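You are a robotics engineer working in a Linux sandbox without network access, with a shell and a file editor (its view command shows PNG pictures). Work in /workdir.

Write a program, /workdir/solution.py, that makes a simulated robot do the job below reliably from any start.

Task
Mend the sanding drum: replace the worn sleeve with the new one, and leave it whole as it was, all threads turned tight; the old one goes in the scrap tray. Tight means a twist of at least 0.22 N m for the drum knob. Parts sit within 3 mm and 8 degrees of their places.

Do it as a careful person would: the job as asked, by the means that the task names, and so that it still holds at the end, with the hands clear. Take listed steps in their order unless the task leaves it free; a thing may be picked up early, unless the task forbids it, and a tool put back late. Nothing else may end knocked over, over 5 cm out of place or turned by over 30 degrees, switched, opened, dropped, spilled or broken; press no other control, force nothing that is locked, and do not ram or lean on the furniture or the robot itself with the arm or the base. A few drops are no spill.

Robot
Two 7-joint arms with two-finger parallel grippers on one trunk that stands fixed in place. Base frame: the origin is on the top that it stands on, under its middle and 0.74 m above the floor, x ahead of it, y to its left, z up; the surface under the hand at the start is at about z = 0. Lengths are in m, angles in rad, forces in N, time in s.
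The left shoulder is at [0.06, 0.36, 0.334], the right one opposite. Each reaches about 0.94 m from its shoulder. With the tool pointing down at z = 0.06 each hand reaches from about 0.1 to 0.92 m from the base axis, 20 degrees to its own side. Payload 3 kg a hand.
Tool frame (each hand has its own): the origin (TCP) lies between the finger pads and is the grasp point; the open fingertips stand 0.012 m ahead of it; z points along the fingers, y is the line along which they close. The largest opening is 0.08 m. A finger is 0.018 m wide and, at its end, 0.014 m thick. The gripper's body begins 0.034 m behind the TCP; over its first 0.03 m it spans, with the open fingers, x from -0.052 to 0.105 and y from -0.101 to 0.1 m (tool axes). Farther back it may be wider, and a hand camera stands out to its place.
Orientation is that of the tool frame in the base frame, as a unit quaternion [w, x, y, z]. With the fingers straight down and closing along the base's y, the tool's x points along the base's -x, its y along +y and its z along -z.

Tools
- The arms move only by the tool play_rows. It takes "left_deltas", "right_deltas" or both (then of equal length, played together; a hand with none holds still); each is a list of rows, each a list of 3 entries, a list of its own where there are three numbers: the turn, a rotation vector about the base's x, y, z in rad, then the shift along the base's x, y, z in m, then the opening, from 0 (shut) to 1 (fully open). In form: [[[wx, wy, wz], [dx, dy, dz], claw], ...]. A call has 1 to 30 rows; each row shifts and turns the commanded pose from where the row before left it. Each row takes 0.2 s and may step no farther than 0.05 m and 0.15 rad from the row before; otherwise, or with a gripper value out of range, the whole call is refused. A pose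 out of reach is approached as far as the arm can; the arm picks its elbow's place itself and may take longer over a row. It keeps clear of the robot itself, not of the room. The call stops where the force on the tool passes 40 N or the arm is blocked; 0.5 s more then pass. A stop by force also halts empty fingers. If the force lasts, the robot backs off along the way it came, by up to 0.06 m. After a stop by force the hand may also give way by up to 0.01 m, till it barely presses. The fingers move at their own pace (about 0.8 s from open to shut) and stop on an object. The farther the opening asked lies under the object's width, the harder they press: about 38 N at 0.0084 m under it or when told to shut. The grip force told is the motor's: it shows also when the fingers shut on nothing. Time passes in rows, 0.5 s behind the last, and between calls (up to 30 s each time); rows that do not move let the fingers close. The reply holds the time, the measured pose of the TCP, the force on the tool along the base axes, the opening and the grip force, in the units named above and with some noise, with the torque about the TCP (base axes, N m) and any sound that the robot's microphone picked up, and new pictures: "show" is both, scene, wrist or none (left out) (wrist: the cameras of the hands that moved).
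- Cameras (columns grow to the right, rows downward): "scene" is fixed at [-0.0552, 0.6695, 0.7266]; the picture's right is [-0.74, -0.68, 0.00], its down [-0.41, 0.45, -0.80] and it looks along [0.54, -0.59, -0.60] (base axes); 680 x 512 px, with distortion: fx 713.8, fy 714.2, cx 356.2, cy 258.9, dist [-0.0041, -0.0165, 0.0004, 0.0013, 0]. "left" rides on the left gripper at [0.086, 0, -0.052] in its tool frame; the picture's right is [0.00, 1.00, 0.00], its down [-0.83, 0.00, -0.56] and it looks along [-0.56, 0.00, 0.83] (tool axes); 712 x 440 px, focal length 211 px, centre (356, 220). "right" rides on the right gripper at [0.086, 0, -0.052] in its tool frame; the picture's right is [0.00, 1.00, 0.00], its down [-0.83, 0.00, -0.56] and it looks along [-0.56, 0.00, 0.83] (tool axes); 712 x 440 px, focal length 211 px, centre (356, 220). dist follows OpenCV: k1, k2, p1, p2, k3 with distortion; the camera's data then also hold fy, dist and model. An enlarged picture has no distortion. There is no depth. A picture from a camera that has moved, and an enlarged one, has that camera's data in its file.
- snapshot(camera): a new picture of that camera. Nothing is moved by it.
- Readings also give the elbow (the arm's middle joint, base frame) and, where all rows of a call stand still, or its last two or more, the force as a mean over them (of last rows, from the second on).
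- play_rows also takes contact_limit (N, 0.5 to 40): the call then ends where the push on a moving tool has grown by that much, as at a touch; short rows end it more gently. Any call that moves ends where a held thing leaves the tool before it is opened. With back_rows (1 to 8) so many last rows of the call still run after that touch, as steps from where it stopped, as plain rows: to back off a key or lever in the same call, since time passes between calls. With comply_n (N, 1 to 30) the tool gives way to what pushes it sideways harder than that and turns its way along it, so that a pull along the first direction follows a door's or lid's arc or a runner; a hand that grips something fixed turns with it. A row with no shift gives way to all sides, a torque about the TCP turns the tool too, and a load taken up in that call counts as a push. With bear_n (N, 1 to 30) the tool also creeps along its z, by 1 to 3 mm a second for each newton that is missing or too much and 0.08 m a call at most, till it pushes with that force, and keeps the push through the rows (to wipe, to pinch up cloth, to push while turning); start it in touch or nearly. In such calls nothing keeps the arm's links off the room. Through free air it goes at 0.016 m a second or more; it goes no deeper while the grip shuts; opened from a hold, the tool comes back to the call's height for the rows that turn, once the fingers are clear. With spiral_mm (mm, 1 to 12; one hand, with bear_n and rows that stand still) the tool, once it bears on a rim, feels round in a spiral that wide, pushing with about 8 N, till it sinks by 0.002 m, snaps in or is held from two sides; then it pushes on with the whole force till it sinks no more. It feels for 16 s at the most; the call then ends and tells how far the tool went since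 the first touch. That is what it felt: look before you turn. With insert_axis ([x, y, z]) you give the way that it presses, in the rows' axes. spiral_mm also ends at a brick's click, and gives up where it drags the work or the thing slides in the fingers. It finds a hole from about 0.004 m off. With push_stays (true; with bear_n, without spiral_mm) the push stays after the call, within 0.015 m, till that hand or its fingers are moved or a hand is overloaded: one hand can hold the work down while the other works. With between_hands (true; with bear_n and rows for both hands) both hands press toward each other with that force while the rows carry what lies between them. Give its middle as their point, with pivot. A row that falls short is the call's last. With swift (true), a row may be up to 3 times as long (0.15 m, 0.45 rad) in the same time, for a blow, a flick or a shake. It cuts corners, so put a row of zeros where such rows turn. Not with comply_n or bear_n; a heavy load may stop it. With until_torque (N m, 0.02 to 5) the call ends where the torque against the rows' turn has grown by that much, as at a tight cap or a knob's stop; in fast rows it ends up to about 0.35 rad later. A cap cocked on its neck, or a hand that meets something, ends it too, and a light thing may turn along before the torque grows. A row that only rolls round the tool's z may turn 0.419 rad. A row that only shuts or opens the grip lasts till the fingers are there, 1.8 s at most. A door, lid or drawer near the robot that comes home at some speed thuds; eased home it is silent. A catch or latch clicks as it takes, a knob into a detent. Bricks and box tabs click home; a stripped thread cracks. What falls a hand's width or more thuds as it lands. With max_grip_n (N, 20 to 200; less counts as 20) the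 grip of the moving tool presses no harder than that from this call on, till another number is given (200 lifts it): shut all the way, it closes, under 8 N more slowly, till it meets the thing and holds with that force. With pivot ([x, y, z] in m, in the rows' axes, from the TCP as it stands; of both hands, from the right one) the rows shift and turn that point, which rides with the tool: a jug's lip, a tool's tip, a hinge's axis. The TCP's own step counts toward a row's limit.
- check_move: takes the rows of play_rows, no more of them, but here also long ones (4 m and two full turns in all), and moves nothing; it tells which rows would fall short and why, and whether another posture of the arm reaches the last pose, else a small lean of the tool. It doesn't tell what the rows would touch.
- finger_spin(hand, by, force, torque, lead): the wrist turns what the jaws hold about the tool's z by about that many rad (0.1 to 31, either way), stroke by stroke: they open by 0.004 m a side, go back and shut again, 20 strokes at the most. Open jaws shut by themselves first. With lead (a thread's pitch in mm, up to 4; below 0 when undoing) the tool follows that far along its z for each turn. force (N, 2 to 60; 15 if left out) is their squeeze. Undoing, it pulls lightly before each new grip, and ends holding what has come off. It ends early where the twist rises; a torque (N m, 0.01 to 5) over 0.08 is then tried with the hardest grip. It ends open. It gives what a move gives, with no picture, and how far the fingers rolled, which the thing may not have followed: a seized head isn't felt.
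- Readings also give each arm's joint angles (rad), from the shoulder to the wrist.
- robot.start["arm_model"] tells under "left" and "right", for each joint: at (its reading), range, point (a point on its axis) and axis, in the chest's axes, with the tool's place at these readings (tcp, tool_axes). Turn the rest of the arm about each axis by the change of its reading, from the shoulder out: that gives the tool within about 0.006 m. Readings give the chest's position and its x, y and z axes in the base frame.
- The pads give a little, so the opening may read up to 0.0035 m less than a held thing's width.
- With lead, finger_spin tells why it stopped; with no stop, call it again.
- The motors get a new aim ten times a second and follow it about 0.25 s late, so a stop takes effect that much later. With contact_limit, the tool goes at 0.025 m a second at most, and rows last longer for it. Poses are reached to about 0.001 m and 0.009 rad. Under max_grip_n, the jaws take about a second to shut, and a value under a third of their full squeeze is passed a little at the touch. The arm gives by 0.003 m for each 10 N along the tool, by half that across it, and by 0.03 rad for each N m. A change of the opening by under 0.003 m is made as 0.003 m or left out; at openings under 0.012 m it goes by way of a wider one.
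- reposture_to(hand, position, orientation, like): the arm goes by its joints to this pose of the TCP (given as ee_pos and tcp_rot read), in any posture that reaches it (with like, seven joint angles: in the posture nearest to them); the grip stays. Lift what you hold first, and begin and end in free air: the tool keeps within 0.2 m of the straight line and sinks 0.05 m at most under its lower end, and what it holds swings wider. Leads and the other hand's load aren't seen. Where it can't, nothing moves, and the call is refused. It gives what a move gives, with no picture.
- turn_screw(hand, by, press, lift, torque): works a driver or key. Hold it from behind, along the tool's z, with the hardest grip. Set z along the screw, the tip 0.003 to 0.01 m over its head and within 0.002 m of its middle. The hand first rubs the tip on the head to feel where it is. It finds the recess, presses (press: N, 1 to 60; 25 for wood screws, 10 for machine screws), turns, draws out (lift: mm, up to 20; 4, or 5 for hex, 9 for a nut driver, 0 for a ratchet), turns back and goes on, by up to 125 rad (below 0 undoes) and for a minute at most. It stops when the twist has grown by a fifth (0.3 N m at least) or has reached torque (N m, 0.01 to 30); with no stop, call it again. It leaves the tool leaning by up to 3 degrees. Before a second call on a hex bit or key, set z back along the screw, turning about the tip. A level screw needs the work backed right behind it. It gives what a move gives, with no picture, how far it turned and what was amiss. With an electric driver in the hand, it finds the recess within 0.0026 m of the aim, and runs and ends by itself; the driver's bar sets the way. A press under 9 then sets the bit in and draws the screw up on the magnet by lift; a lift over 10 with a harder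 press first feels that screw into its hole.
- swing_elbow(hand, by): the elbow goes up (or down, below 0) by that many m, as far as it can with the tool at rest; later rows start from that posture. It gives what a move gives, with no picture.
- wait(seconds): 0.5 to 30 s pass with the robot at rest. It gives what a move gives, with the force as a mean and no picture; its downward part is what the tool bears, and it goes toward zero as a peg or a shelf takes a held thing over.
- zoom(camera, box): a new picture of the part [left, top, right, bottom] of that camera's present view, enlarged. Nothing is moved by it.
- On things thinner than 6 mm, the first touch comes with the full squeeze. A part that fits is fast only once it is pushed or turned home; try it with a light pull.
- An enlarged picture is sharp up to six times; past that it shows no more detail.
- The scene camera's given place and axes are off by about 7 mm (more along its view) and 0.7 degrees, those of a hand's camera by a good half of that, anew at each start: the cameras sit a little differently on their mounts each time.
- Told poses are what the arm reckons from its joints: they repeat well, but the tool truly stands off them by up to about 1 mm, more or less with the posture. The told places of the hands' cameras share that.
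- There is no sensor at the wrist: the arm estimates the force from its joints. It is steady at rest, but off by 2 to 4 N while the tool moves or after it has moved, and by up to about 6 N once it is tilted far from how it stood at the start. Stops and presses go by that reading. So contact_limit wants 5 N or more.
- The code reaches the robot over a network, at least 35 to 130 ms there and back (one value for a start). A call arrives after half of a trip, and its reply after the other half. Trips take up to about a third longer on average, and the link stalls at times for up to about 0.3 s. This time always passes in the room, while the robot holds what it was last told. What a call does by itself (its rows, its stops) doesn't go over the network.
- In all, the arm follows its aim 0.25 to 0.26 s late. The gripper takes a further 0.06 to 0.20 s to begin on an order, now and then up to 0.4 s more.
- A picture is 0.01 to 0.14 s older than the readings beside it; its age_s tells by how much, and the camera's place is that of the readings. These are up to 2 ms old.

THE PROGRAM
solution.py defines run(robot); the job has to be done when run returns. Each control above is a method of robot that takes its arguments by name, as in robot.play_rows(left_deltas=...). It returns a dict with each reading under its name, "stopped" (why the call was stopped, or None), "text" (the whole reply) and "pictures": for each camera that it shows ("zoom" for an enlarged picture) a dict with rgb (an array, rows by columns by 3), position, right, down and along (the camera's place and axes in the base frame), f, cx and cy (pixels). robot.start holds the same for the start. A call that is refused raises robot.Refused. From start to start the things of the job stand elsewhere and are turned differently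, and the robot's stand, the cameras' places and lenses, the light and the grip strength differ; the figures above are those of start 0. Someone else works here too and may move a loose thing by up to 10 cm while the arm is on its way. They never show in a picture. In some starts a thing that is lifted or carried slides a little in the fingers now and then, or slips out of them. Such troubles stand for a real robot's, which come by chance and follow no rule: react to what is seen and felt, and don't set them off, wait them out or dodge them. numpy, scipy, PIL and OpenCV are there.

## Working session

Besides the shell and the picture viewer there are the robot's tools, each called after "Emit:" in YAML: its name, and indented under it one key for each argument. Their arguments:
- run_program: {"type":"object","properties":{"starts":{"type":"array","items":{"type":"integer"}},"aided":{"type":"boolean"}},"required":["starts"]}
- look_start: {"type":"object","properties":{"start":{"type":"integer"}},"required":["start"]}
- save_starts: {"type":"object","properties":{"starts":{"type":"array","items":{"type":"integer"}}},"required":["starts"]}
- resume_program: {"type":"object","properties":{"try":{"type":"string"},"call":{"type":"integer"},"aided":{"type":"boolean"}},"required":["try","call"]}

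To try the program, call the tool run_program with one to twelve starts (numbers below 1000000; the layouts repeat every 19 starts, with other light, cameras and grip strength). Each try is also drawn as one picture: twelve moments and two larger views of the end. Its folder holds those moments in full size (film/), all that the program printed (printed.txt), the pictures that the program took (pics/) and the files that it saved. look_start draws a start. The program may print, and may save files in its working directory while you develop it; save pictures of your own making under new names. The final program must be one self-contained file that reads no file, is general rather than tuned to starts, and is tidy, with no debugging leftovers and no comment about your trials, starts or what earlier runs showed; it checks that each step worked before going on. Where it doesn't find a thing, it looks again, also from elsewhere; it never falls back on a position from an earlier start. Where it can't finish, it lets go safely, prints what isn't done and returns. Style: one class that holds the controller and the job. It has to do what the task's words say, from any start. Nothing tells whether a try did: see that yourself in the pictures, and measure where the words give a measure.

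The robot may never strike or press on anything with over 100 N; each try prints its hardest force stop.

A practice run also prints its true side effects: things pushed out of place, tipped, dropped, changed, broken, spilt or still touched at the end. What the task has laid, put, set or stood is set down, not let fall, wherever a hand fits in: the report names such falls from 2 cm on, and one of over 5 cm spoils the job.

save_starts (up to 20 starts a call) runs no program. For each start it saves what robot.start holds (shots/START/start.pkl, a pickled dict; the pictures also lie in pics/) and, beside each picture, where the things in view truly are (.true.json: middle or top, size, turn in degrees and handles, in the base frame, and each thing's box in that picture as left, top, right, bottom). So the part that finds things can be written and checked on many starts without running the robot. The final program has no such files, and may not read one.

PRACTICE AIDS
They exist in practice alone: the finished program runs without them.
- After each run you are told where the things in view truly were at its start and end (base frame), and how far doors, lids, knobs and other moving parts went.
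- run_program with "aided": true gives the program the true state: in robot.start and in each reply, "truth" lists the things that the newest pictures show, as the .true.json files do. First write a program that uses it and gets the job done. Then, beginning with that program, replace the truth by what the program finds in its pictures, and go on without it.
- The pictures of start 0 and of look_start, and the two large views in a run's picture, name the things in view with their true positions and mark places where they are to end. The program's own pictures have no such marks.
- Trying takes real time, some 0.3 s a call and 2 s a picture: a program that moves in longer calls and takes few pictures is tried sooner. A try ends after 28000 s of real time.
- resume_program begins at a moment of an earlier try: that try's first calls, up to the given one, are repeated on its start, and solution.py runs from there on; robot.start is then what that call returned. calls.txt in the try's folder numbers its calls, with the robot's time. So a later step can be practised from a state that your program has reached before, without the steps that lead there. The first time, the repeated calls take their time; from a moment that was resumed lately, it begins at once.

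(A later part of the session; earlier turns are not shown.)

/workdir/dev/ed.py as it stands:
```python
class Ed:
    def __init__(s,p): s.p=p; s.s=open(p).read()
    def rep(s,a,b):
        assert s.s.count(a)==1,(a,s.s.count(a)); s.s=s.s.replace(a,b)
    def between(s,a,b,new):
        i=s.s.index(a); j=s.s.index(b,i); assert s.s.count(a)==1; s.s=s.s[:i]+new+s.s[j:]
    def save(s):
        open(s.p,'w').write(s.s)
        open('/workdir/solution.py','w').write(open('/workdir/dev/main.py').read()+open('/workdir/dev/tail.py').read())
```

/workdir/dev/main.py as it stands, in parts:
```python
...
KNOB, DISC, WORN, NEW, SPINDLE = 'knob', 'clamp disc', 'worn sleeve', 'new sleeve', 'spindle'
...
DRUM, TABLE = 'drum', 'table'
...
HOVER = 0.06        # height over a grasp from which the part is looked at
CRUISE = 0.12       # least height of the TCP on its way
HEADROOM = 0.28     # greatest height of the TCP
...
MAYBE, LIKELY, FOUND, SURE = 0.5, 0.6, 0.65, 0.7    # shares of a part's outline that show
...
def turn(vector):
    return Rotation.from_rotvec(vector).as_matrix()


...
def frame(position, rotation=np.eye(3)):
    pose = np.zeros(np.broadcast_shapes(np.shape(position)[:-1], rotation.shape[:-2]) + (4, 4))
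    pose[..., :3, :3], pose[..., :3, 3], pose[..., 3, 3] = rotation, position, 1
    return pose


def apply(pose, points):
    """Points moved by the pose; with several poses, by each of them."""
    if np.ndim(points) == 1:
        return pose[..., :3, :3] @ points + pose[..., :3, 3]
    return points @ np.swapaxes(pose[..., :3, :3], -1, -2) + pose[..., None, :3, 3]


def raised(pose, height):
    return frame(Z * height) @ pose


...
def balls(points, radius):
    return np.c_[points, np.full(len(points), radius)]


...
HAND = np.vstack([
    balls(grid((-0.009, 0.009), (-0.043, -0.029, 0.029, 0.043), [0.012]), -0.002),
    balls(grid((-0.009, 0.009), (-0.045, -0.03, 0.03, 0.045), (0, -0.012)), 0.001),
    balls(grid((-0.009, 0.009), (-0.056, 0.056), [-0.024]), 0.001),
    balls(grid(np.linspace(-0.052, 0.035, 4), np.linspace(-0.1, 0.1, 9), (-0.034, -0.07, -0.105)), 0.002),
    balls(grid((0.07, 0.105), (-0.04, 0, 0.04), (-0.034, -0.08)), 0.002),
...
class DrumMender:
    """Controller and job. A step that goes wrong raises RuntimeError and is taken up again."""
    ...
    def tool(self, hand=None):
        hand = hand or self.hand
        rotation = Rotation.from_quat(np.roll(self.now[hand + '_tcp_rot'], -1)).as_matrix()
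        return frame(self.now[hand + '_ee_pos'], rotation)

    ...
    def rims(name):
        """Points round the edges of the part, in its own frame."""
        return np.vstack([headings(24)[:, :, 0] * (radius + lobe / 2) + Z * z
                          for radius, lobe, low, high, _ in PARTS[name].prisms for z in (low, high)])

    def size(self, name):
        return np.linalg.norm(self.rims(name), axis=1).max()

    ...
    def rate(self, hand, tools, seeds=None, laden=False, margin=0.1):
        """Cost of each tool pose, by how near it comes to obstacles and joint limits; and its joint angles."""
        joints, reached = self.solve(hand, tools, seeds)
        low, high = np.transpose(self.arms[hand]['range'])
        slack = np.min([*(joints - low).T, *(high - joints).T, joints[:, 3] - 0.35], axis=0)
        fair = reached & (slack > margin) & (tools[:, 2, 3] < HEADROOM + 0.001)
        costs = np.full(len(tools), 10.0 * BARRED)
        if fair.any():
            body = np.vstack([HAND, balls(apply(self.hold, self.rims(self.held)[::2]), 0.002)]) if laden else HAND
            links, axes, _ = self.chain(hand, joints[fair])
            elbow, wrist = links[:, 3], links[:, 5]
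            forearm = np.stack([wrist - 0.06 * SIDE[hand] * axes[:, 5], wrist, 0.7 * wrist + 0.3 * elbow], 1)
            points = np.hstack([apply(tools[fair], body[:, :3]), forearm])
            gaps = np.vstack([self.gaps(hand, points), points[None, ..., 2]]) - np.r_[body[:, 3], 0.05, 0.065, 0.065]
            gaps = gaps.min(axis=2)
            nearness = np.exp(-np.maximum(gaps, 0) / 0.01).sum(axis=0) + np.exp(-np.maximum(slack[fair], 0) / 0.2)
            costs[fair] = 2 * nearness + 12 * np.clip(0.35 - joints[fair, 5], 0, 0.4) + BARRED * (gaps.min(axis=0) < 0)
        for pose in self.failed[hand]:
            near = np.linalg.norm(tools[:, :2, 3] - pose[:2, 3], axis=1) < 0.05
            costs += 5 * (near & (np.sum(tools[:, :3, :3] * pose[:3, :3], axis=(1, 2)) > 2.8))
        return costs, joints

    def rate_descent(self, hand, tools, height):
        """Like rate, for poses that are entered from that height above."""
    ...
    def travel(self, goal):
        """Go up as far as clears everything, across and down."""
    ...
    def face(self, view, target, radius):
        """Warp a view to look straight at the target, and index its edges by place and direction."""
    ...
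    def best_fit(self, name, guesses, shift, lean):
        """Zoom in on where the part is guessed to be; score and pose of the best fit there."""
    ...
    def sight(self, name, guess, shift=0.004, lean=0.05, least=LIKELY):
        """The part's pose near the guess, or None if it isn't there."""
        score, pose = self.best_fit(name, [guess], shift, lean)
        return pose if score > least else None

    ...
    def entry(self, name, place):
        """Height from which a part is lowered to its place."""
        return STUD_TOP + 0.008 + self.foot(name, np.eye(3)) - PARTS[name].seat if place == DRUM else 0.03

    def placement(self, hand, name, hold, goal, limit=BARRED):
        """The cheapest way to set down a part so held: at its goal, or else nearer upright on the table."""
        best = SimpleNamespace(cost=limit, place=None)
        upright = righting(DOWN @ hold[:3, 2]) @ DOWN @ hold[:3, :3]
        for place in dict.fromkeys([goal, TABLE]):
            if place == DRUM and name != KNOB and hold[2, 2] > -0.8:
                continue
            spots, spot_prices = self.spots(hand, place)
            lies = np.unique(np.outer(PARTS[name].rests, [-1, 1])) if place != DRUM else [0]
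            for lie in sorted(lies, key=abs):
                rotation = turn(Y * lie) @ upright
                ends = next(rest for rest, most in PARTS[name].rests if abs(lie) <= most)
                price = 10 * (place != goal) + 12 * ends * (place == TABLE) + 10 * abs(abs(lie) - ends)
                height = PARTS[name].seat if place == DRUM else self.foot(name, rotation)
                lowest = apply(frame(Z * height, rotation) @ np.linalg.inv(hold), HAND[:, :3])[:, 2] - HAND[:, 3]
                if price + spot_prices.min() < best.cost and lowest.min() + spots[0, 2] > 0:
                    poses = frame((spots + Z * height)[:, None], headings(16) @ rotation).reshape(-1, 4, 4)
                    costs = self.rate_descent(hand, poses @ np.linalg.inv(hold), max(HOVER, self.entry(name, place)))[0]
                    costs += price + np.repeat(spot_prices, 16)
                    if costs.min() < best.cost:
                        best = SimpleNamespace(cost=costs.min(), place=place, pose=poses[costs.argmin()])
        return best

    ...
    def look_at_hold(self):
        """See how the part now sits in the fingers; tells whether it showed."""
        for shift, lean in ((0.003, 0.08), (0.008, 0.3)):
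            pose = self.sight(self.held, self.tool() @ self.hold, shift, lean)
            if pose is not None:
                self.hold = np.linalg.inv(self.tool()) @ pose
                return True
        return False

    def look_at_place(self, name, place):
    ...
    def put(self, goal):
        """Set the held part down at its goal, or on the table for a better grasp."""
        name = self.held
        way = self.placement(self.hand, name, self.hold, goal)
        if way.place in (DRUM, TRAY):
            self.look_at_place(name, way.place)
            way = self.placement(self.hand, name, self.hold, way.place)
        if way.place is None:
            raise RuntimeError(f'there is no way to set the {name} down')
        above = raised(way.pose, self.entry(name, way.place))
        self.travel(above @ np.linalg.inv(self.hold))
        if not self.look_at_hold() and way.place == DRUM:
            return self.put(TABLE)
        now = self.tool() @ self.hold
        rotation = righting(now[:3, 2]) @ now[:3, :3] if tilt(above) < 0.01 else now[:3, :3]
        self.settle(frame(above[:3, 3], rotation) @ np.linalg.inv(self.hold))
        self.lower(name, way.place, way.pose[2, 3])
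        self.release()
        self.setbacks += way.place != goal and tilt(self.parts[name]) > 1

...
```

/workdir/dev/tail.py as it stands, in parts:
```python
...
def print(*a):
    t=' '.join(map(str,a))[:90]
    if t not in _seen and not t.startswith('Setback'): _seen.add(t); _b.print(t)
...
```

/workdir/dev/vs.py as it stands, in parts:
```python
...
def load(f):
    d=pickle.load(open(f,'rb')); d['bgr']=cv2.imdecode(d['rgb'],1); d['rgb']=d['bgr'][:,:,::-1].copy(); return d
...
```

View /workdir/runs/044_start3172/film.png

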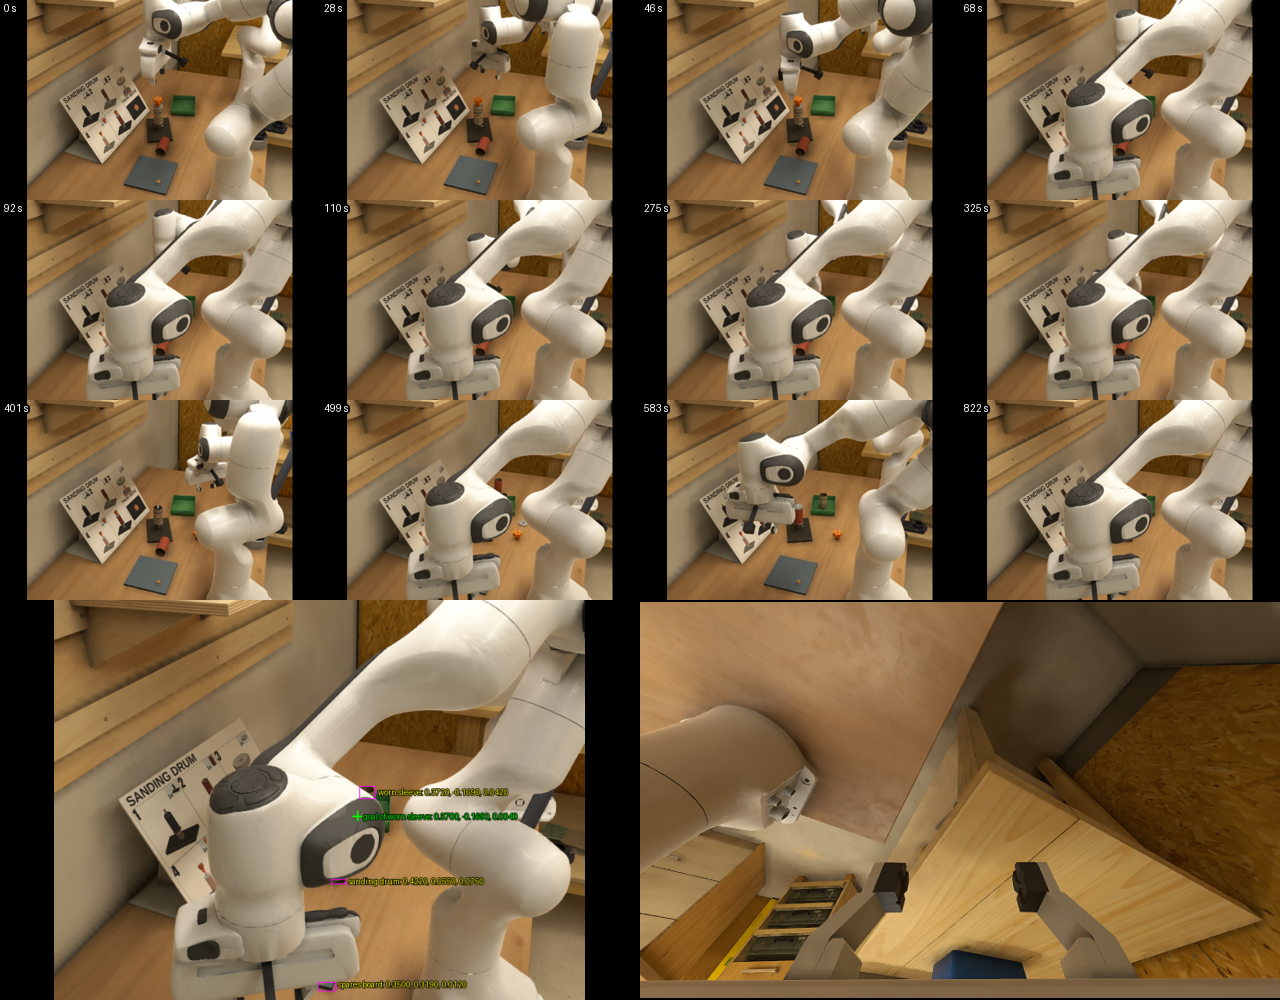

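```bash
cd /workdir && grep -n "STEP\|SETBACK\|TAKE\|LOWER\|lowered\|sight.*new" runs/044_start3185/log.txt | cut -c1-220 | sed -n 1,110p
```

```text
1:0 STEP survey ('left',) real 0
43:47 STEP survey ('right',) real 28
83:93 STEP find ('new sleeve',) real 66
87:98 sight 19 new sleeve  11 0.75  ([0.3435, 0.0916, 0.0223], 89.4) d [ 11.9   2.6 -19.7] 
90:106 sight 20 new sleeve  1 0.85  ([0.3423, 0.0916, 0.021], 90.5) d [-1.2 -0.  -1.2] 
91:106 STEP bring ('knob', 'table') real 85
92:106 TAKE knob right [0.236 0.035 0.166] lean 0.0 yaw 0.82
110:192 TAKE knob right [0.235 0.036 0.169] lean 0.0 yaw 0.13
126:278 TAKE knob right [0.236 0.036 0.172] lean 0.0 yaw 0.15
163:347 LOWER knob table [0.3896 0.1564 0.0485] hold [ 0.7  0.5 10.6] [ 0.01 -0.01 -1.  ]
165:350 lowered short 0.5
169:352 STEP bring ('clamp disc', 'table') real 227
170:352 TAKE clamp disc left [0.235 0.036 0.141] lean 0.0 yaw -0.79
200:392 LOWER clamp disc table [ 0.3299 -0.0841  0.0345] hold [-0.5 -0.1 10.2] [-0.01  0.   -1.  ]
202:395 lowered short 0.2
206:397 STEP bring ('worn sleeve', 'scrap tray') real 249
207:397 TAKE worn sleeve left [0.234 0.036 0.121] lean 0.0 yaw -0.79
221:417 SETBACK RuntimeError('the worn sleeve slipped out of the fingers') 0
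229:423 TAKE worn sleeve left [0.234 0.036 0.121] lean 0.0 yaw -0.17
250:450 LOWER worn sleeve scrap tray [ 0.3319 -0.2279  0.0722] hold [-0.1  0.2 30.8] [-0.  0. -1.]
252:453 lowered short 0.5
256:456 STEP bring ('new sleeve', 'drum') real 296
257:456 TAKE new sleeve left [0.367 0.073 0.026] lean 0.27 yaw 2.5
263:470 sight 43 new sleeve  1 0.87  ([0.3414, 0.0906, 0.0215], 89.9) d [-0.9 -1.1  0.1] 
267:474 sight 44 new sleeve  1 0.85  ([0.3414, 0.0905, 0.0219], 89.8) d [-0.  -0.   0.4] 
279:489 sight 45 new sleeve held 1 0.89  ([0.3906, -0.0226, 0.0698], 11.8) d [ 0.6  2.1 -1.7] 
282:490 LOWER new sleeve table [ 0.3898 -0.0246  0.0715] hold [-32.    0.4  10.9] [ 0.99 -0.01 -0.1 ]
284:493 lowered short -0.9
287:496 sight 46 new sleeve  1 0.81  ([0.3816, -0.0323, 0.0393], 4.2) d [-9.1 -7.2 -1.1] 
288:496 TAKE new sleeve left [ 0.384 -0.031  0.07 ] lean 0.1 yaw 0.28
294:506 sight 47 new sleeve  1 0.91  ([0.3834, -0.0311, 0.0381], 0.0) d [ 1.8  1.2 -1.3] 
298:512 sight 48 new sleeve  1 0.89  ([0.3834, -0.0312, 0.0384], 0.1) d [-0.  -0.1  0.3] 
308:523 sight 50 new sleeve held 1 0.44 FAIL ([0.2369, 0.0294, 0.1787], 3.8) d [  3.1  -6.2 -17.5] 
309:523 sight 51 new sleeve held 1 0.42 FAIL ([0.2403, 0.0447, 0.1892], 20.1) d [ 6.6  9.1 -7. ] 
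313:530 sight 52 new sleeve held 1 0.40 FAIL ([0.3649, 0.0318, 0.0712], 8.2) d [ 5.6 -3.   3.8] 
314:530 sight 53 new sleeve held 1 0.56 FAIL ([0.3694, 0.0326, 0.0544], 17.2) d [ 10.   -2.2 -13. ] 
320:534 LOWER new sleeve table [0.3602 0.0355 0.0674] hold [-0.8 -0.5 31.1] [ 0.1 -0.  -1. ]
322:536 lowered short 20.0
323:536 SETBACK RuntimeError('the new sleeve did not come to rest on the table') 1
330:543 sight 55 new sleeve held 1 0.41 FAIL ([0.2312, 0.0263, 0.1973], 17.2) d [-2.5 -9.   1.5] 
331:543 sight 56 new sleeve held 1 0.42 FAIL ([0.2311, 0.0257, 0.196], 17.1) d [-2.6 -9.6  0.2] 
335:550 sight 57 new sleeve held 1 0.38 FAIL ([0.3951, 0.0667, 0.0675], 4.6) d [ 5.   1.5 -0.7] 
336:550 sight 58 new sleeve held 1 0.43 FAIL ([0.3884, 0.0717, 0.0628], 19.8) d [-1.7  6.5 -5.3] 
338:550 LOWER new sleeve table [0.3901 0.0652 0.0681] hold [-0.8 -0.5 31.1] [ 0.1 -0.  -1. ]
340:553 lowered short 21.1
341:553 SETBACK RuntimeError('the new sleeve did not come to rest on the table') 2
347:559 sight 60 new sleeve held 1 0.35 FAIL ([0.2359, 0.0351, 0.1923], 1.9) d [ 1.7  0.2 -4.1] 
348:559 sight 61 new sleeve held 1 0.44 FAIL ([0.2409, 0.0316, 0.1904], 18.8) d [ 6.8 -3.3 -6.1] 
352:567 sight 62 new sleeve held 1 0.33 FAIL ([0.3598, 0.0755, 0.0613], 12.1) d [-0.6 10.2 -6.4] 
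353:567 sight 63 new sleeve held 1 0.42 FAIL ([0.3669, 0.0792, 0.0571], 22.6) d [  6.5  13.8 -10.7] 
355:567 LOWER new sleeve table [0.3604 0.0654 0.0677] hold [-0.8 -0.5 31.1] [ 0.1 -0.  -1. ]
357:570 lowered short 20.5
358:570 SETBACK RuntimeError('the new sleeve did not come to rest on the table') 3
366:579 sight 65 new sleeve held 1 0.37 FAIL ([0.2204, 0.0335, 0.1941], 10.3) d [-12.8  -2.   -2.5] 
367:579 sight 66 new sleeve held 1 0.40 FAIL ([0.2227, 0.0299, 0.1925], 7.9) d [-10.5  -5.6  -4.2] 
371:586 sight 67 new sleeve held 1 0.39 FAIL ([0.3935, 0.0069, 0.0702], 5.2) d [3.3 1.8 2.7] 
372:586 sight 68 new sleeve held 1 0.46 FAIL ([0.3975, 0.0061, 0.0722], 13.3) d [7.2 1.  4.8] 
377:591 LOWER new sleeve table [0.3905 0.0058 0.0683] hold [-0.8 -0.5 31.1] [ 0.1 -0.  -1. ]
379:592 lowered short 20.4
380:592 SETBACK RuntimeError('the new sleeve did not come to rest on the table') 4
386:599 sight 70 new sleeve held 1 0.40 FAIL ([0.2351, 0.0333, 0.1819], 10.1) d [  1.2  -1.8 -14. ] 
387:599 sight 71 new sleeve held 1 0.44 FAIL ([0.2423, 0.0359, 0.1934], 22.6) d [ 8.3  0.8 -2.6] 
391:606 sight 72 new sleeve held 1 0.39 FAIL ([0.3644, 0.0119, 0.0656], 4.3) d [ 4.8  5.5 -2.7] 
392:606 sight 73 new sleeve held 1 0.42 FAIL ([0.361, 0.0082, 0.0677], 4.4) d [ 1.4  1.8 -0.6] 
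395:609 LOWER new sleeve table [0.3596 0.0052 0.0676] hold [-0.8 -0.5 31.1] [ 0.1 -0.  -1. ]
397:610 lowered short 20.8
398:610 SETBACK RuntimeError('the new sleeve did not come to rest on the table') 5
405:617 sight 75 new sleeve held 1 0.40 FAIL ([0.2287, 0.0339, 0.1839], 12.2) d [ -5.   -1.3 -12.1] 
406:617 sight 76 new sleeve held 1 0.38 FAIL ([0.234, 0.0415, 0.187], 15.0) d [ 0.3  6.4 -9. ] 
410:625 sight 77 new sleeve held 1 0.38 FAIL ([0.358, 0.004, 0.0671], 2.3) d [-2.4 -1.6 -1. ] 
411:625 sight 78 new sleeve held 1 0.46 FAIL ([0.3579, 0.0019, 0.0686], 24.1) d [-2.5 -3.6  0.4] 
413:625 LOWER new sleeve table [0.3605 0.0055 0.0681] hold [-0.8 -0.5 31.1] [ 0.1 -0.  -1. ]
415:629 lowered short 20.3
416:629 SETBACK RuntimeError('the new sleeve did not come to rest on the table') 6
424:637 sight 80 new sleeve held 1 0.35 FAIL ([0.2363, 0.0384, 0.1916], 6.5) d [ 2.6  2.2 -4.2] 
425:637 sight 81 new sleeve held 1 0.37 FAIL ([0.2313, 0.0428, 0.1933], 5.6) d [-2.4  6.6 -2.5] 
428:645 sight 82 new sleeve held 1 0.41 FAIL ([0.3566, 0.0056, 0.0558], 13.6) d [ -3.5   0.3 -12.6] 
429:645 sight 83 new sleeve held 1 0.41 FAIL ([0.3655, 0.0143, 0.0713], 31.5) d [5.4 9.  2.9] 
431:645 LOWER new sleeve table [0.3601 0.0053 0.0684] hold [-0.8 -0.5 31.1] [ 0.1 -0.  -1. ]
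433:649 lowered short 20.5
434:649 SETBACK RuntimeError('the new sleeve did not come to rest on the table') 7
441:656 sight 85 new sleeve held 1 0.39 FAIL ([0.2353, 0.0349, 0.1833], 5.2) d [  1.   -0.9 -12.9] 
442:656 sight 86 new sleeve held 1 0.45 FAIL ([0.2398, 0.039, 0.1854], 11.8) d [  5.4   3.3 -10.8] 
446:665 sight 87 new sleeve held 1 0.61  ([0.3686, 0.0704, 0.0526], 16.6) d [  8.7   4.6 -14.8] 
449:667 LOWER new sleeve table [0.3594 0.0658 0.0683] hold [-11.6  -3.4  44.9] [ 0.37  0.09 -0.93]
451:670 lowered short 3.8
454:673 sight 88 new sleeve  1 0.93  ([0.3613, 0.0763, 0.038], 0.1) d [ 1.3 10.7 -3.8] 
455:673 TAKE new sleeve right [0.361 0.076 0.069] lean 0.0 yaw -2.62
469:697 sight 89 new sleeve  1 0.90  ([0.3619, 0.0764, 0.0379], 0.3) d [ 0.6  0.1 -0.1] 
477:705 sight 90 new sleeve  1 0.86  ([0.3621, 0.0768, 0.0378], 0.2) d [ 0.2  0.4 -0.2] 
487:719 sight 92 new sleeve held 1 0.86  ([0.2352, 0.0374, 0.1956], 0.3) d [ 0.6  2.  -0.2] 
494:724 LOWER new sleeve drum [0.2355 0.0355 0.1963] hold [-2.2 -0.5 31. ] [ 0.01 -0.01 -1.  ]
497:735 lowered short -0.3
500:737 sight 93 new sleeve  1 0.89  ([0.2348, 0.0359, 0.0896], 0.5) d [ 0.   0.1 -0.1] 
501:737 STEP bring ('clamp disc', 'drum') real 514
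502:737 TAKE clamp disc left [ 0.33  -0.083  0.014] lean 0.0 yaw -1.57
543:786 LOWER clamp disc drum [0.2336 0.0359 0.1617] hold [-0.7  0.3  9.4] [-0.01  0.   -1.  ]
545:789 lowered short -0.1
549:791 STEP tighten  real 536
550:791 TAKE knob right [0.391 0.156 0.031] lean 0.0 yaw 0.0
588:840 LOWER knob drum [0.2349 0.0359 0.1768] hold [ 1.7 -0.3 10.9] [-0.   -0.01 -1.  ]
590:842 lowered short 8.1
594:845 TAKE knob right [0.235 0.036 0.174] lean 0.0 yaw -2.74
610:924 TAKE knob right [0.234 0.035 0.169] lean 0.0 yaw -2.56
632:1022 STEP check_scrap  real 641
639:1028 STEP clear_hands  real 644
```

```bash
cd /workdir/runs/044_start3185 && python3 -c "
import cv2,numpy as np
ims=[cv2.resize(cv2.imread(f's{k:03d}.jpg'),(400,400)) for k in (48,50,51,53,56,86,87,92)]
cv2.imwrite('/tmp/m.png',np.vstack([np.hstack(ims[:4]),np.hstack(ims[4:])]))"; sed -n 296,323p log.txt | cut -c1-200
```

```text
512   c play_r l {'contact_limit': 7} [0.3855, -0.03, 0.0693] w 0.0583 F [-0.9, 0.9, 1.0] q [0.83, 0.39, 0.04, 2.33, 0.16, 0.47, 0.99] 
512   settled [-0.1  0.  -0.3] [-2. -1.  3.] False
512 sight 48 new sleeve  1 0.89  ([0.3834, -0.0312, 0.0384], 0.1) d [-0.  -0.1  0.3] 
512   settled [-0.2  0.1  0. ] [-2. -1.  3.] False
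514   c play_r l {'max_grip_n': 20} [0.3854, -0.0301, 0.0694] w 0.0418 F [-1.0, 0.9, 1.1] q [0.83, 0.39, 0.04, 2.33, 0.16, 0.47, 0.99] 
516   c play_r l  [0.3848, -0.0299, 0.1199] w 0.0406 F [-1.1, 0.7, -1.5] q [0.83, 0.26, 0.03, 2.34, 0.14, 0.58, 1.01] 
517   c repost l  [0.3478, 0.0131, 0.1819] w 0.0406 F [-0.9, 0.2, -0.8] q [0.84, -0.03, 0.03, 2.54, 0.09, 0.66, 1.06] 
519   c repost l  [0.311, 0.0567, 0.2451] w 0.0406 F [-0.3, 1.8, -0.4] q [0.83, -0.34, 0.06, 2.68, 0.02, 0.8, 1.14] 
520   c play_r l  [0.3104, 0.0579, 0.245] w 0.0406 F [-0.5, 2.0, -0.4] q [0.83, -0.35, 0.06, 2.68, 0.02, 0.8, 1.13] 
520 sight 49 spindle  1 0.91  ([0.234, 0.0355, 0.0996], 0.1) d [ 0.1  0.1 -0.4] 
522   c repost l  [0.235, 0.0337, 0.2273] w 0.0406 F [-1.1, -0.1, 1.3] q [1.09, -0.33, -0.01, 2.7, -0.01, 0.87, -0.09] 
523   c play_r l  [0.2349, 0.0337, 0.2272] w 0.0406 F [-0.8, 0.1, 0.9] q [1.09, -0.33, -0.01, 2.7, -0.02, 0.87, -0.08] 
523 sight 50 new sleeve held 1 0.44 FAIL ([0.2369, 0.0294, 0.1787], 3.8) d [  3.1  -6.2 -17.5] 
523 sight 51 new sleeve held 1 0.42 FAIL ([0.2403, 0.0447, 0.1892], 20.1) d [ 6.6  9.1 -7. ] 
526   c play_r l  [0.2355, 0.0336, 0.2532] w 0.0406 F [-2.6, 1.8, -0.7] q [1.05, -0.38, 0.03, 2.67, -0.0, 0.95, -0.1] 
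527   c repost l  [0.3624, 0.0346, 0.2532] w 0.0406 F [-2.9, 0.3, 0.8] q [0.88, -0.15, -0.06, 2.44, -0.0, 0.95, 0.04] 
530   c play_r l  [0.3613, 0.0335, 0.0984] w 0.0406 F [-1.4, -0.3, 2.1] q [0.86, 0.2, -0.04, 2.52, 0.02, 0.53, 0.02] 
530 sight 52 new sleeve held 1 0.40 FAIL ([0.3649, 0.0318, 0.0712], 8.2) d [ 5.6 -3.   3.8] 
530 sight 53 new sleeve held 1 0.56 FAIL ([0.3694, 0.0326, 0.0544], 17.2) d [ 10.   -2.2 -13. ] 
532   c play_r l  [0.3613, 0.0337, 0.0997] w 0.0406 F [-1.8, -0.1, 1.1] q [0.86, 0.19, -0.04, 2.52, 0.02, 0.53, 0.02] 
533   c play_r l  [0.3621, 0.0349, 0.0987] w 0.0406 F [-2.3, -0.7, 0.7] q [0.86, 0.2, -0.04, 2.52, 0.02, 0.53, 0.02] 
534   c play_r l  [0.3621, 0.0337, 0.0996] w 0.0406 F [-1.8, -0.3, 0.7] q [0.86, 0.19, -0.04, 2.52, 0.02, 0.53, 0.02] 
534   c play_r l  [0.3621, 0.0342, 0.0984] w 0.0406 F [-2.0, -0.1, -0.1] q [0.86, 0.2, -0.04, 2.52, 0.02, 0.53, 0.02] 
534   settled [-0.2  0.1  0.6] [-0.  1. -0.] False
534 LOWER new sleeve table [0.3602 0.0355 0.0674] hold [-0.8 -0.5 31.1] [ 0.1 -0.  -1. ]
536   c play_r l {'contact_limit': 6} [0.3621, 0.0347, 0.089] w 0.0406 F [-0.6, 0.7, 2.2] q [0.86, 0.22, -0.03, 2.52, 0.02, 0.5, 0.02] ['stopped in row 4 (left hand): the force on the tool changed by 
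536 lowered short 20.0
536 SETBACK RuntimeError('the new sleeve did not come to rest on the table') 1
```

View /tmp/m.png

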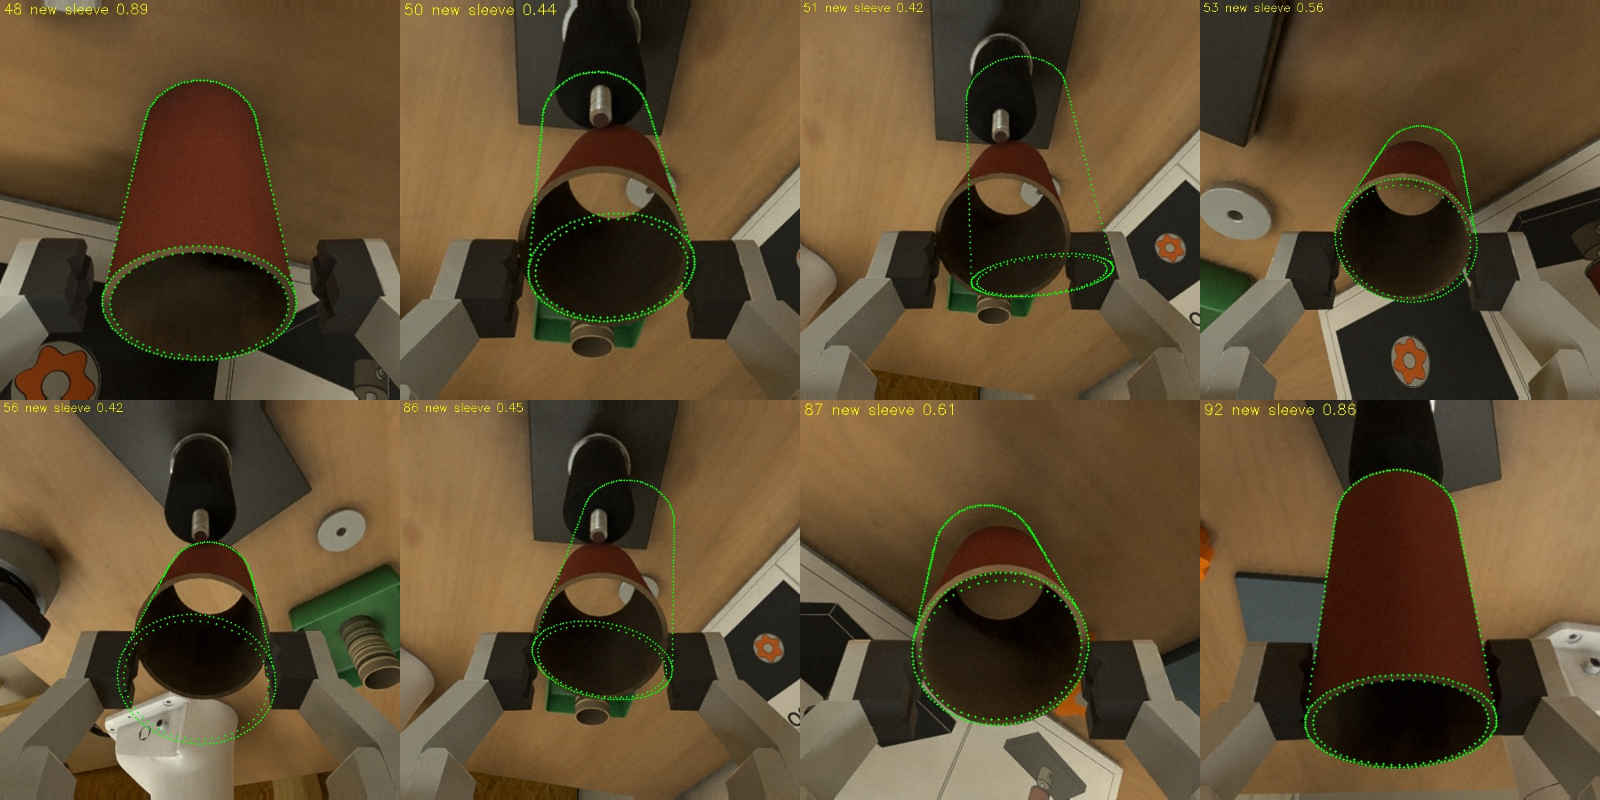

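```bash
cd /workdir && ls dev && cat > dev/th.py <<'EOF'
import sys,pickle,glob,numpy as np,cv2,time
sys.path.insert(0,'dev')
import main as M
from main import *
d='runs/044_start3185'
st=pickle.load(open(d+'/state1.pkl','rb'))
s=DrumMender.__new__(DrumMender); s.__dict__.update(st); s.random=np.random.default_rng(0)
hold=st['hold']; print(hold.round(3))
for k in (51,53,56,58,61,63,66,68,71,73,76,78,81,83,86):
    p=pickle.load(open(f'{d}/s{k:03d}.pkl','rb'))
    rgb=cv2.imdecode(p['rgb'],1)[...,::-1].astype(np.float32)
    g=p['guesses'][0]; tool=g@np.linalg.inv(hold)
    view=s.face(SimpleNamespace(rgb=rgb,lens=p['lens'],eye=p['eye']),g[:3,3],s.size(NEW)+0.004+0.024)
    s.close_up=lambda *a:view
    t=time.time()
    gs=[tool@frame(0*Z,turn(Y*sw))@hold@frame(-Z*sl) for sw in (0,-0.3,0.3,-0.6,0.6) for sl in (0,0.012)]
    sc,q=s.best_fit(NEW,gs,0.005,0.12); h=np.linalg.inv(tool)@q
    print(k,round(sc,2),(h[:3,3]*1000).round(1),h[:3,2].round(2),round(time.time()-t,1))
EOF
python3 dev/th.py
```

```text
arm2.py
base.py
brief.sh
col.py
ctx.sh
dim.py
e1.py
e2.py
e3.py
e4.py
e5.py
e6.py
e7.py
e8.py
ed.py
exp_mouth.py
exp_self.py
fix.py
hue.py
hue2.py
lay.py
m_left_0.png
m_left_1.png
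m_right_0.png
m_right_1.png
m_scene_0.png
m_scene_1.png
main.py
main_v1_ok.py
mont.py
ortho.py
ov.py
pilot.py
sb.py
sc.py
show.py
slips.py
sv.py
sv2.py
sv3.py
t.png
t1.py
t2.py
t3.py
t4.py
t5.py
t6.py
tail.py
tf.py
tg.py
tg2.py
tp.py
tv.py
tw.py
tx.py
vis.py
vs.py
why.py
[[-0.96   0.261  0.099 -0.001]
 [ 0.262  0.965 -0.    -0.   ]
 [-0.096  0.026 -0.995  0.031]
 [ 0.     0.     0.     1.   ]]
51 0.83 [-16.5   2.3  45. ] [ 0.47 -0.05 -0.88] 2.7
53 0.77 [-16.7   2.5  44.8] [ 0.46 -0.05 -0.89] 2.7
56 0.84 [-16.3   2.   45. ] [ 0.47 -0.05 -0.88] 2.5
58 0.86 [-14.7   0.7  45.6] [ 0.43 -0.02 -0.9 ] 2.0
61 0.82 [-16.    0.7  45.8] [ 0.47 -0.02 -0.88] 2.5
63 0.85 [-16.    0.7  45.5] [ 0.47 -0.02 -0.88] 2.2
66 0.81 [-16.4   0.5  45. ] [ 0.48 -0.01 -0.88] 1.9
68 0.76 [-17.9   1.1  44.4] [ 0.51 -0.03 -0.86] 2.5
71 0.82 [-16.2   0.5  45. ] [ 0.48 -0.01 -0.88] 2.3
73 0.86 [-14.3  -0.   46.2] [ 0.42  0.   -0.91] 1.8
76 0.83 [-16.3   0.6  45.1] [ 0.48 -0.02 -0.87] 1.7
78 0.84 [-16.5   0.6  45.3] [ 0.48 -0.02 -0.88] 1.7
81 0.82 [-16.8  -0.4  45.2] [ 0.48  0.   -0.88] 1.8
83 0.83 [-16.   -0.3  45.7] [ 0.48  0.   -0.88] 1.9
86 0.83 [-17.   -0.7  44.9] [ 0.48  0.01 -0.88] 1.9
```

```bash
cd /workdir && cp dev/main.py dev/main_v2_ok.py && cat > /tmp/e.py <<'EOF'
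import sys; sys.path.insert(0,'dev')
from ed import Ed
e=Ed('dev/main.py')
e.rep("CRUISE = 0.12 ","SAG = 0.02          # how far a held part may have slid down in the fingers\nCRUISE = 0.12 ")
e.rep("""            body = np.vstack([HAND, balls(apply(self.hold, self.rims(self.held)[::2]), 0.002)]) if laden else HAND
""","""            load = [balls(apply(self.hold, self.rims(self.held)[::2]) + Z * SAG, 0.002)] if laden else []
            body = np.vstack([HAND, *load])
""")
e.rep("""                    costs = self.rate_descent(hand, poses @ np.linalg.inv(hold), max(HOVER, self.entry(name, place)))[0]
""","""                    descent = max(HOVER, self.entry(name, place) + SAG)
                    costs = self.rate_descent(hand, poses @ np.linalg.inv(hold), descent)[0]
""")
e.rep("""        for shift, lean in ((0.003, 0.08), (0.008, 0.3)):
            pose = self.sight(self.held, self.tool() @ self.hold, shift, lean)
            if pose is not None:
                self.hold = np.linalg.inv(self.tool()) @ pose
                return True
        return False
""","""        tool = self.tool()
        score, pose = self.best_fit(self.held, [tool @ self.hold], 0.003, 0.08)
        if score < FOUND:       # it may have slid down and swung between the pads
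            slipped = [tool @ frame(0 * Z, turn(Y * swing)) @ frame(Z * slide) @ self.hold
                       for swing, slide in product((0, -0.3, 0.3, -0.6, 0.6), (0, SAG / 2))]
            score, pose = max((score, pose), self.best_fit(self.held, slipped, 0.008, 0.15), key=first)
        if score > LIKELY:
            self.hold = np.linalg.inv(tool) @ pose
        return score > LIKELY
""")
e.rep("""        above = raised(way.pose, self.entry(name, way.place))
        self.travel(above @ np.linalg.inv(self.hold))
        if not self.look_at_hold() and way.place == DRUM:
            return self.put(TABLE)
""","""        above, axis = raised(way.pose, self.entry(name, way.place)), self.hold[:3, 2]
        self.travel(raised(above, SAG) @ np.linalg.inv(self.hold))
        if not self.look_at_hold() and way.place == DRUM:
            return self.put(TABLE)
        if self.hold[:3, 2] @ axis < np.cos(0.3):
            raise RuntimeError(f'the {name} has swung in the fingers')
""")
e.save()
EOF
python3 /tmp/e.py && sed -i 's/gs=\[tool@frame(0\*Z,turn(Y\*sw))@hold@frame(-Z\*sl) for sw in (0,-0.3,0.3,-0.6,0.6) for sl in (0,0.012)\]/gs=[tool@frame(0*Z,turn(Y*sw))@frame(Z*sl)@hold for sw in (0,-0.3,0.3,-0.6,0.6) for sl in (0,0.01)]/; s/0.005,0.12/0.008,0.15/' dev/th.py && python3 dev/th.py; time python3 dev/tp.py 2>&1 | tail -45 | cut -c1-200
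```

```text
[[-0.96   0.261  0.099 -0.001]
 [ 0.262  0.965 -0.    -0.   ]
 [-0.096  0.026 -0.995  0.031]
 [ 0.     0.     0.     1.   ]]
51 0.83 [-16.5   2.3  45. ] [ 0.47 -0.05 -0.88] 2.6
53 0.86 [-16.    2.5  44.3] [ 0.47 -0.05 -0.88] 2.6
56 0.84 [-16.3   2.   45. ] [ 0.47 -0.05 -0.88] 2.6
58 0.86 [-14.6   0.7  45.6] [ 0.43 -0.02 -0.9 ] 2.5
61 0.82 [-16.    0.7  45.8] [ 0.47 -0.02 -0.88] 2.5
63 0.78 [-18.8  -0.8  45.4] [ 0.52  0.02 -0.86] 2.8
66 0.81 [-16.4   0.5  45. ] [ 0.48 -0.01 -0.88] 2.8
68 0.7 [-14.4  -0.8  44.6] [ 0.45  0.02 -0.89] 2.1
71 0.82 [-16.2   0.5  45. ] [ 0.48 -0.01 -0.88] 2.9
73 0.7 [-12.4   1.1  46. ] [ 0.39 -0.03 -0.92] 2.7
76 0.65 [-20.1  -2.6  42.1] [ 0.59  0.07 -0.81] 3.2
78 0.77 [-17.7   1.1  45.1] [ 0.51 -0.03 -0.86] 3.1
81 0.71 [-24.3  -4.2  40.5] [ 0.66  0.11 -0.74] 3.7
83 0.83 [-16.   -0.3  45.7] [ 0.48  0.   -0.88] 2.6
86 0.73 [-20.9  -2.8  44.2] [ 0.56  0.07 -0.82] 3.0
 0 rr | r 0.0>0.0 table lie0.0 c4 2s [0.45 0.23] | l 0.0>0.0 scrap lie0.0 c1 2s | r 0.2>0.2 drum lie0.0 c2 1s
 1 rr | r 0.0>0.0 table lie0.0 c5 2s [0.39 0.1 ] | l 0.0>0.0 scrap lie0.0 c2 2s | r 0.0>0.0 drum lie0.0 c2 1s
 2 rr | l 0.0>0.0 table lie0.0 c4 1s [ 0.36 -0.1 ] | l 0.0>0.0 scrap lie0.0 c1 2s | r 0.3>1.3 table lie0.0 c15 2s [0.45 0.23]
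 3 rr | r 0.0>0.0 table lie0.0 c5 1s [0.21 0.08] | l 0.0>0.0 scrap lie0.0 c1 2s | r 0.0>0.0 drum lie0.0 c2 1s
 4 rr | r 0.0>0.0 table lie0.0 c4 1s [0.39 0.05] | r 0.3>0.3 scrap lie0.0 c2 2s | l 0.3>0.1 table lie1.6 c31 1s [ 0.24 -0.04]
 5 rr | r 0.0>0.0 table lie0.0 c4 2s [0.24 0.08] | l 0.0>0.0 scrap lie0.0 c1 2s | r 0.0>0.0 drum lie0.0 c2 1s
 6 ll | l 0.0>0.0 table lie0.0 c3 1s [ 0.39 -0.16] | l 0.0>0.0 scrap lie0.0 c2 2s | l 0.4>1.2 table lie0.0 c14 3s [0.42 0.05]
 7 rr | l 0.0>0.0 table lie0.0 c3 1s [ 0.36 -0.12] | l 0.5>0.5 scrap lie0.0 c2 3s | r 0.0>0.0 drum lie0.0 c2 1s
 8 rr | l 0.0>0.0 table lie0.0 c4 2s [ 0.45 -0.11] | l 0.0>0.0 scrap lie0.0 c1 2s | r 0.0>0.0 drum lie0.0 c2 1s
 9 rr | r 0.0>0.0 table lie0.0 c4 1s [0.39 0.06] | l 0.0>0.0 scrap lie0.0 c1 2s | r 0.0>0.0 drum lie0.0 c2 1s
10 rr | l 0.0>0.0 table lie0.0 c4 2s [ 0.39 -0.14] | l 0.0>0.0 scrap lie0.0 c2 2s | r 0.0>0.0 drum lie0.0 c2 1s
11 rr | r 0.0>0.0 table lie0.0 c5 1s [0.27 0.07] | l 0.4>0.4 scrap lie0.0 c2 3s | r 0.7>0.9 table lie0.0 c13 2s [0.18 0.01]
12 rr | l 0.0>0.0 table lie0.0 c6 2s [ 0.33 -0.09] | l 0.0>0.0 scrap lie0.0 c1 3s | r 0.2>1.4 table lie0.2 c18 1s [0.36 0.06]
13 rr | r 0.0>0.0 table lie0.0 c4 1s [0.36 0.14] | l 0.0>0.0 scrap lie0.0 c1 2s | r 0.0>0.0 drum lie0.0 c2 1s
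14 rr | r 0.0>0.0 table lie0.0 c3 1s [0.42 0.13] | l 0.0>0.0 scrap lie0.0 c1 2s | r 0.0>0.0 drum lie0.0 c2 1s
15 rr | r 0.0>0.0 table lie0.0 c4 1s [0.42 0.13] | l 0.0>0.0 scrap lie0.0 c1 2s | r 0.0>0.0 drum lie0.0 c2 1s
16 rr | r 0.0>0.0 table lie0.0 c3 1s [0.39 0.07] | r 0.3>0.3 scrap lie0.0 c2 1s | r 0.0>0.0 drum lie0.0 c2 1s
17 rr | r 0.0>0.0 table lie0.0 c5 2s [0.42 0.15] | l 0.0>0.0 scrap lie0.0 c1 2s | r 0.0>0.0 drum lie0.0 c2 1s
18 rr | r 0.0>0.0 table lie0.0 c4 2s [0.27 0.05] | l 0.0>0.0 scrap lie0.0 c1 2s | r 0.7>0.9 table lie0.0 c13 2s [0.21 0.02]
real	1m28.808s
user	1m27.589s
sys	0m1.388s
```

```bash
cd /workdir && sed -i 's/gs=\[.*/gs=[tool@frame(0*Z,turn(Y*sw))@hold@frame(-Z*sl) for sw in (0,-0.25,0.25,-0.5,0.5) for sl in (0,0.015)]/; s/0.008,0.15/0.006,0.1/; s/0.004+0.024/0.004+0.018/' dev/th.py && python3 dev/th.py | tail -15
```

```text
51 0.83 [-16.5   2.3  44.9] [ 0.47 -0.05 -0.88] 2.0
53 0.81 [-17.5   2.6  46.6] [ 0.47 -0.05 -0.88] 1.9
56 0.84 [-16.3   2.   45. ] [ 0.47 -0.05 -0.88] 2.2
58 0.86 [-14.6   0.7  45.6] [ 0.43 -0.02 -0.9 ] 2.6
61 0.82 [-16.    0.7  45.8] [ 0.47 -0.02 -0.88] 2.6
63 0.85 [-16.1   0.7  45.6] [ 0.47 -0.02 -0.88] 2.2
66 0.81 [-16.4   0.5  45. ] [ 0.48 -0.01 -0.88] 2.0
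68 0.76 [-18.1   1.1  44.3] [ 0.52 -0.03 -0.86] 1.9
71 0.82 [-16.2   0.5  45.1] [ 0.48 -0.01 -0.88] 1.8
73 0.86 [-14.3  -0.   46.2] [ 0.42  0.   -0.91] 2.5
76 0.83 [-16.4   0.6  45.1] [ 0.49 -0.02 -0.87] 1.9
78 0.84 [-16.5   0.6  45.3] [ 0.48 -0.02 -0.88] 2.1
81 0.82 [-16.8  -0.4  45.2] [ 0.48  0.   -0.88] 3.1
83 0.83 [-16.   -0.3  45.7] [ 0.48  0.   -0.88] 2.1
86 0.83 [-17.   -0.7  45. ] [ 0.48  0.01 -0.88] 1.8
```

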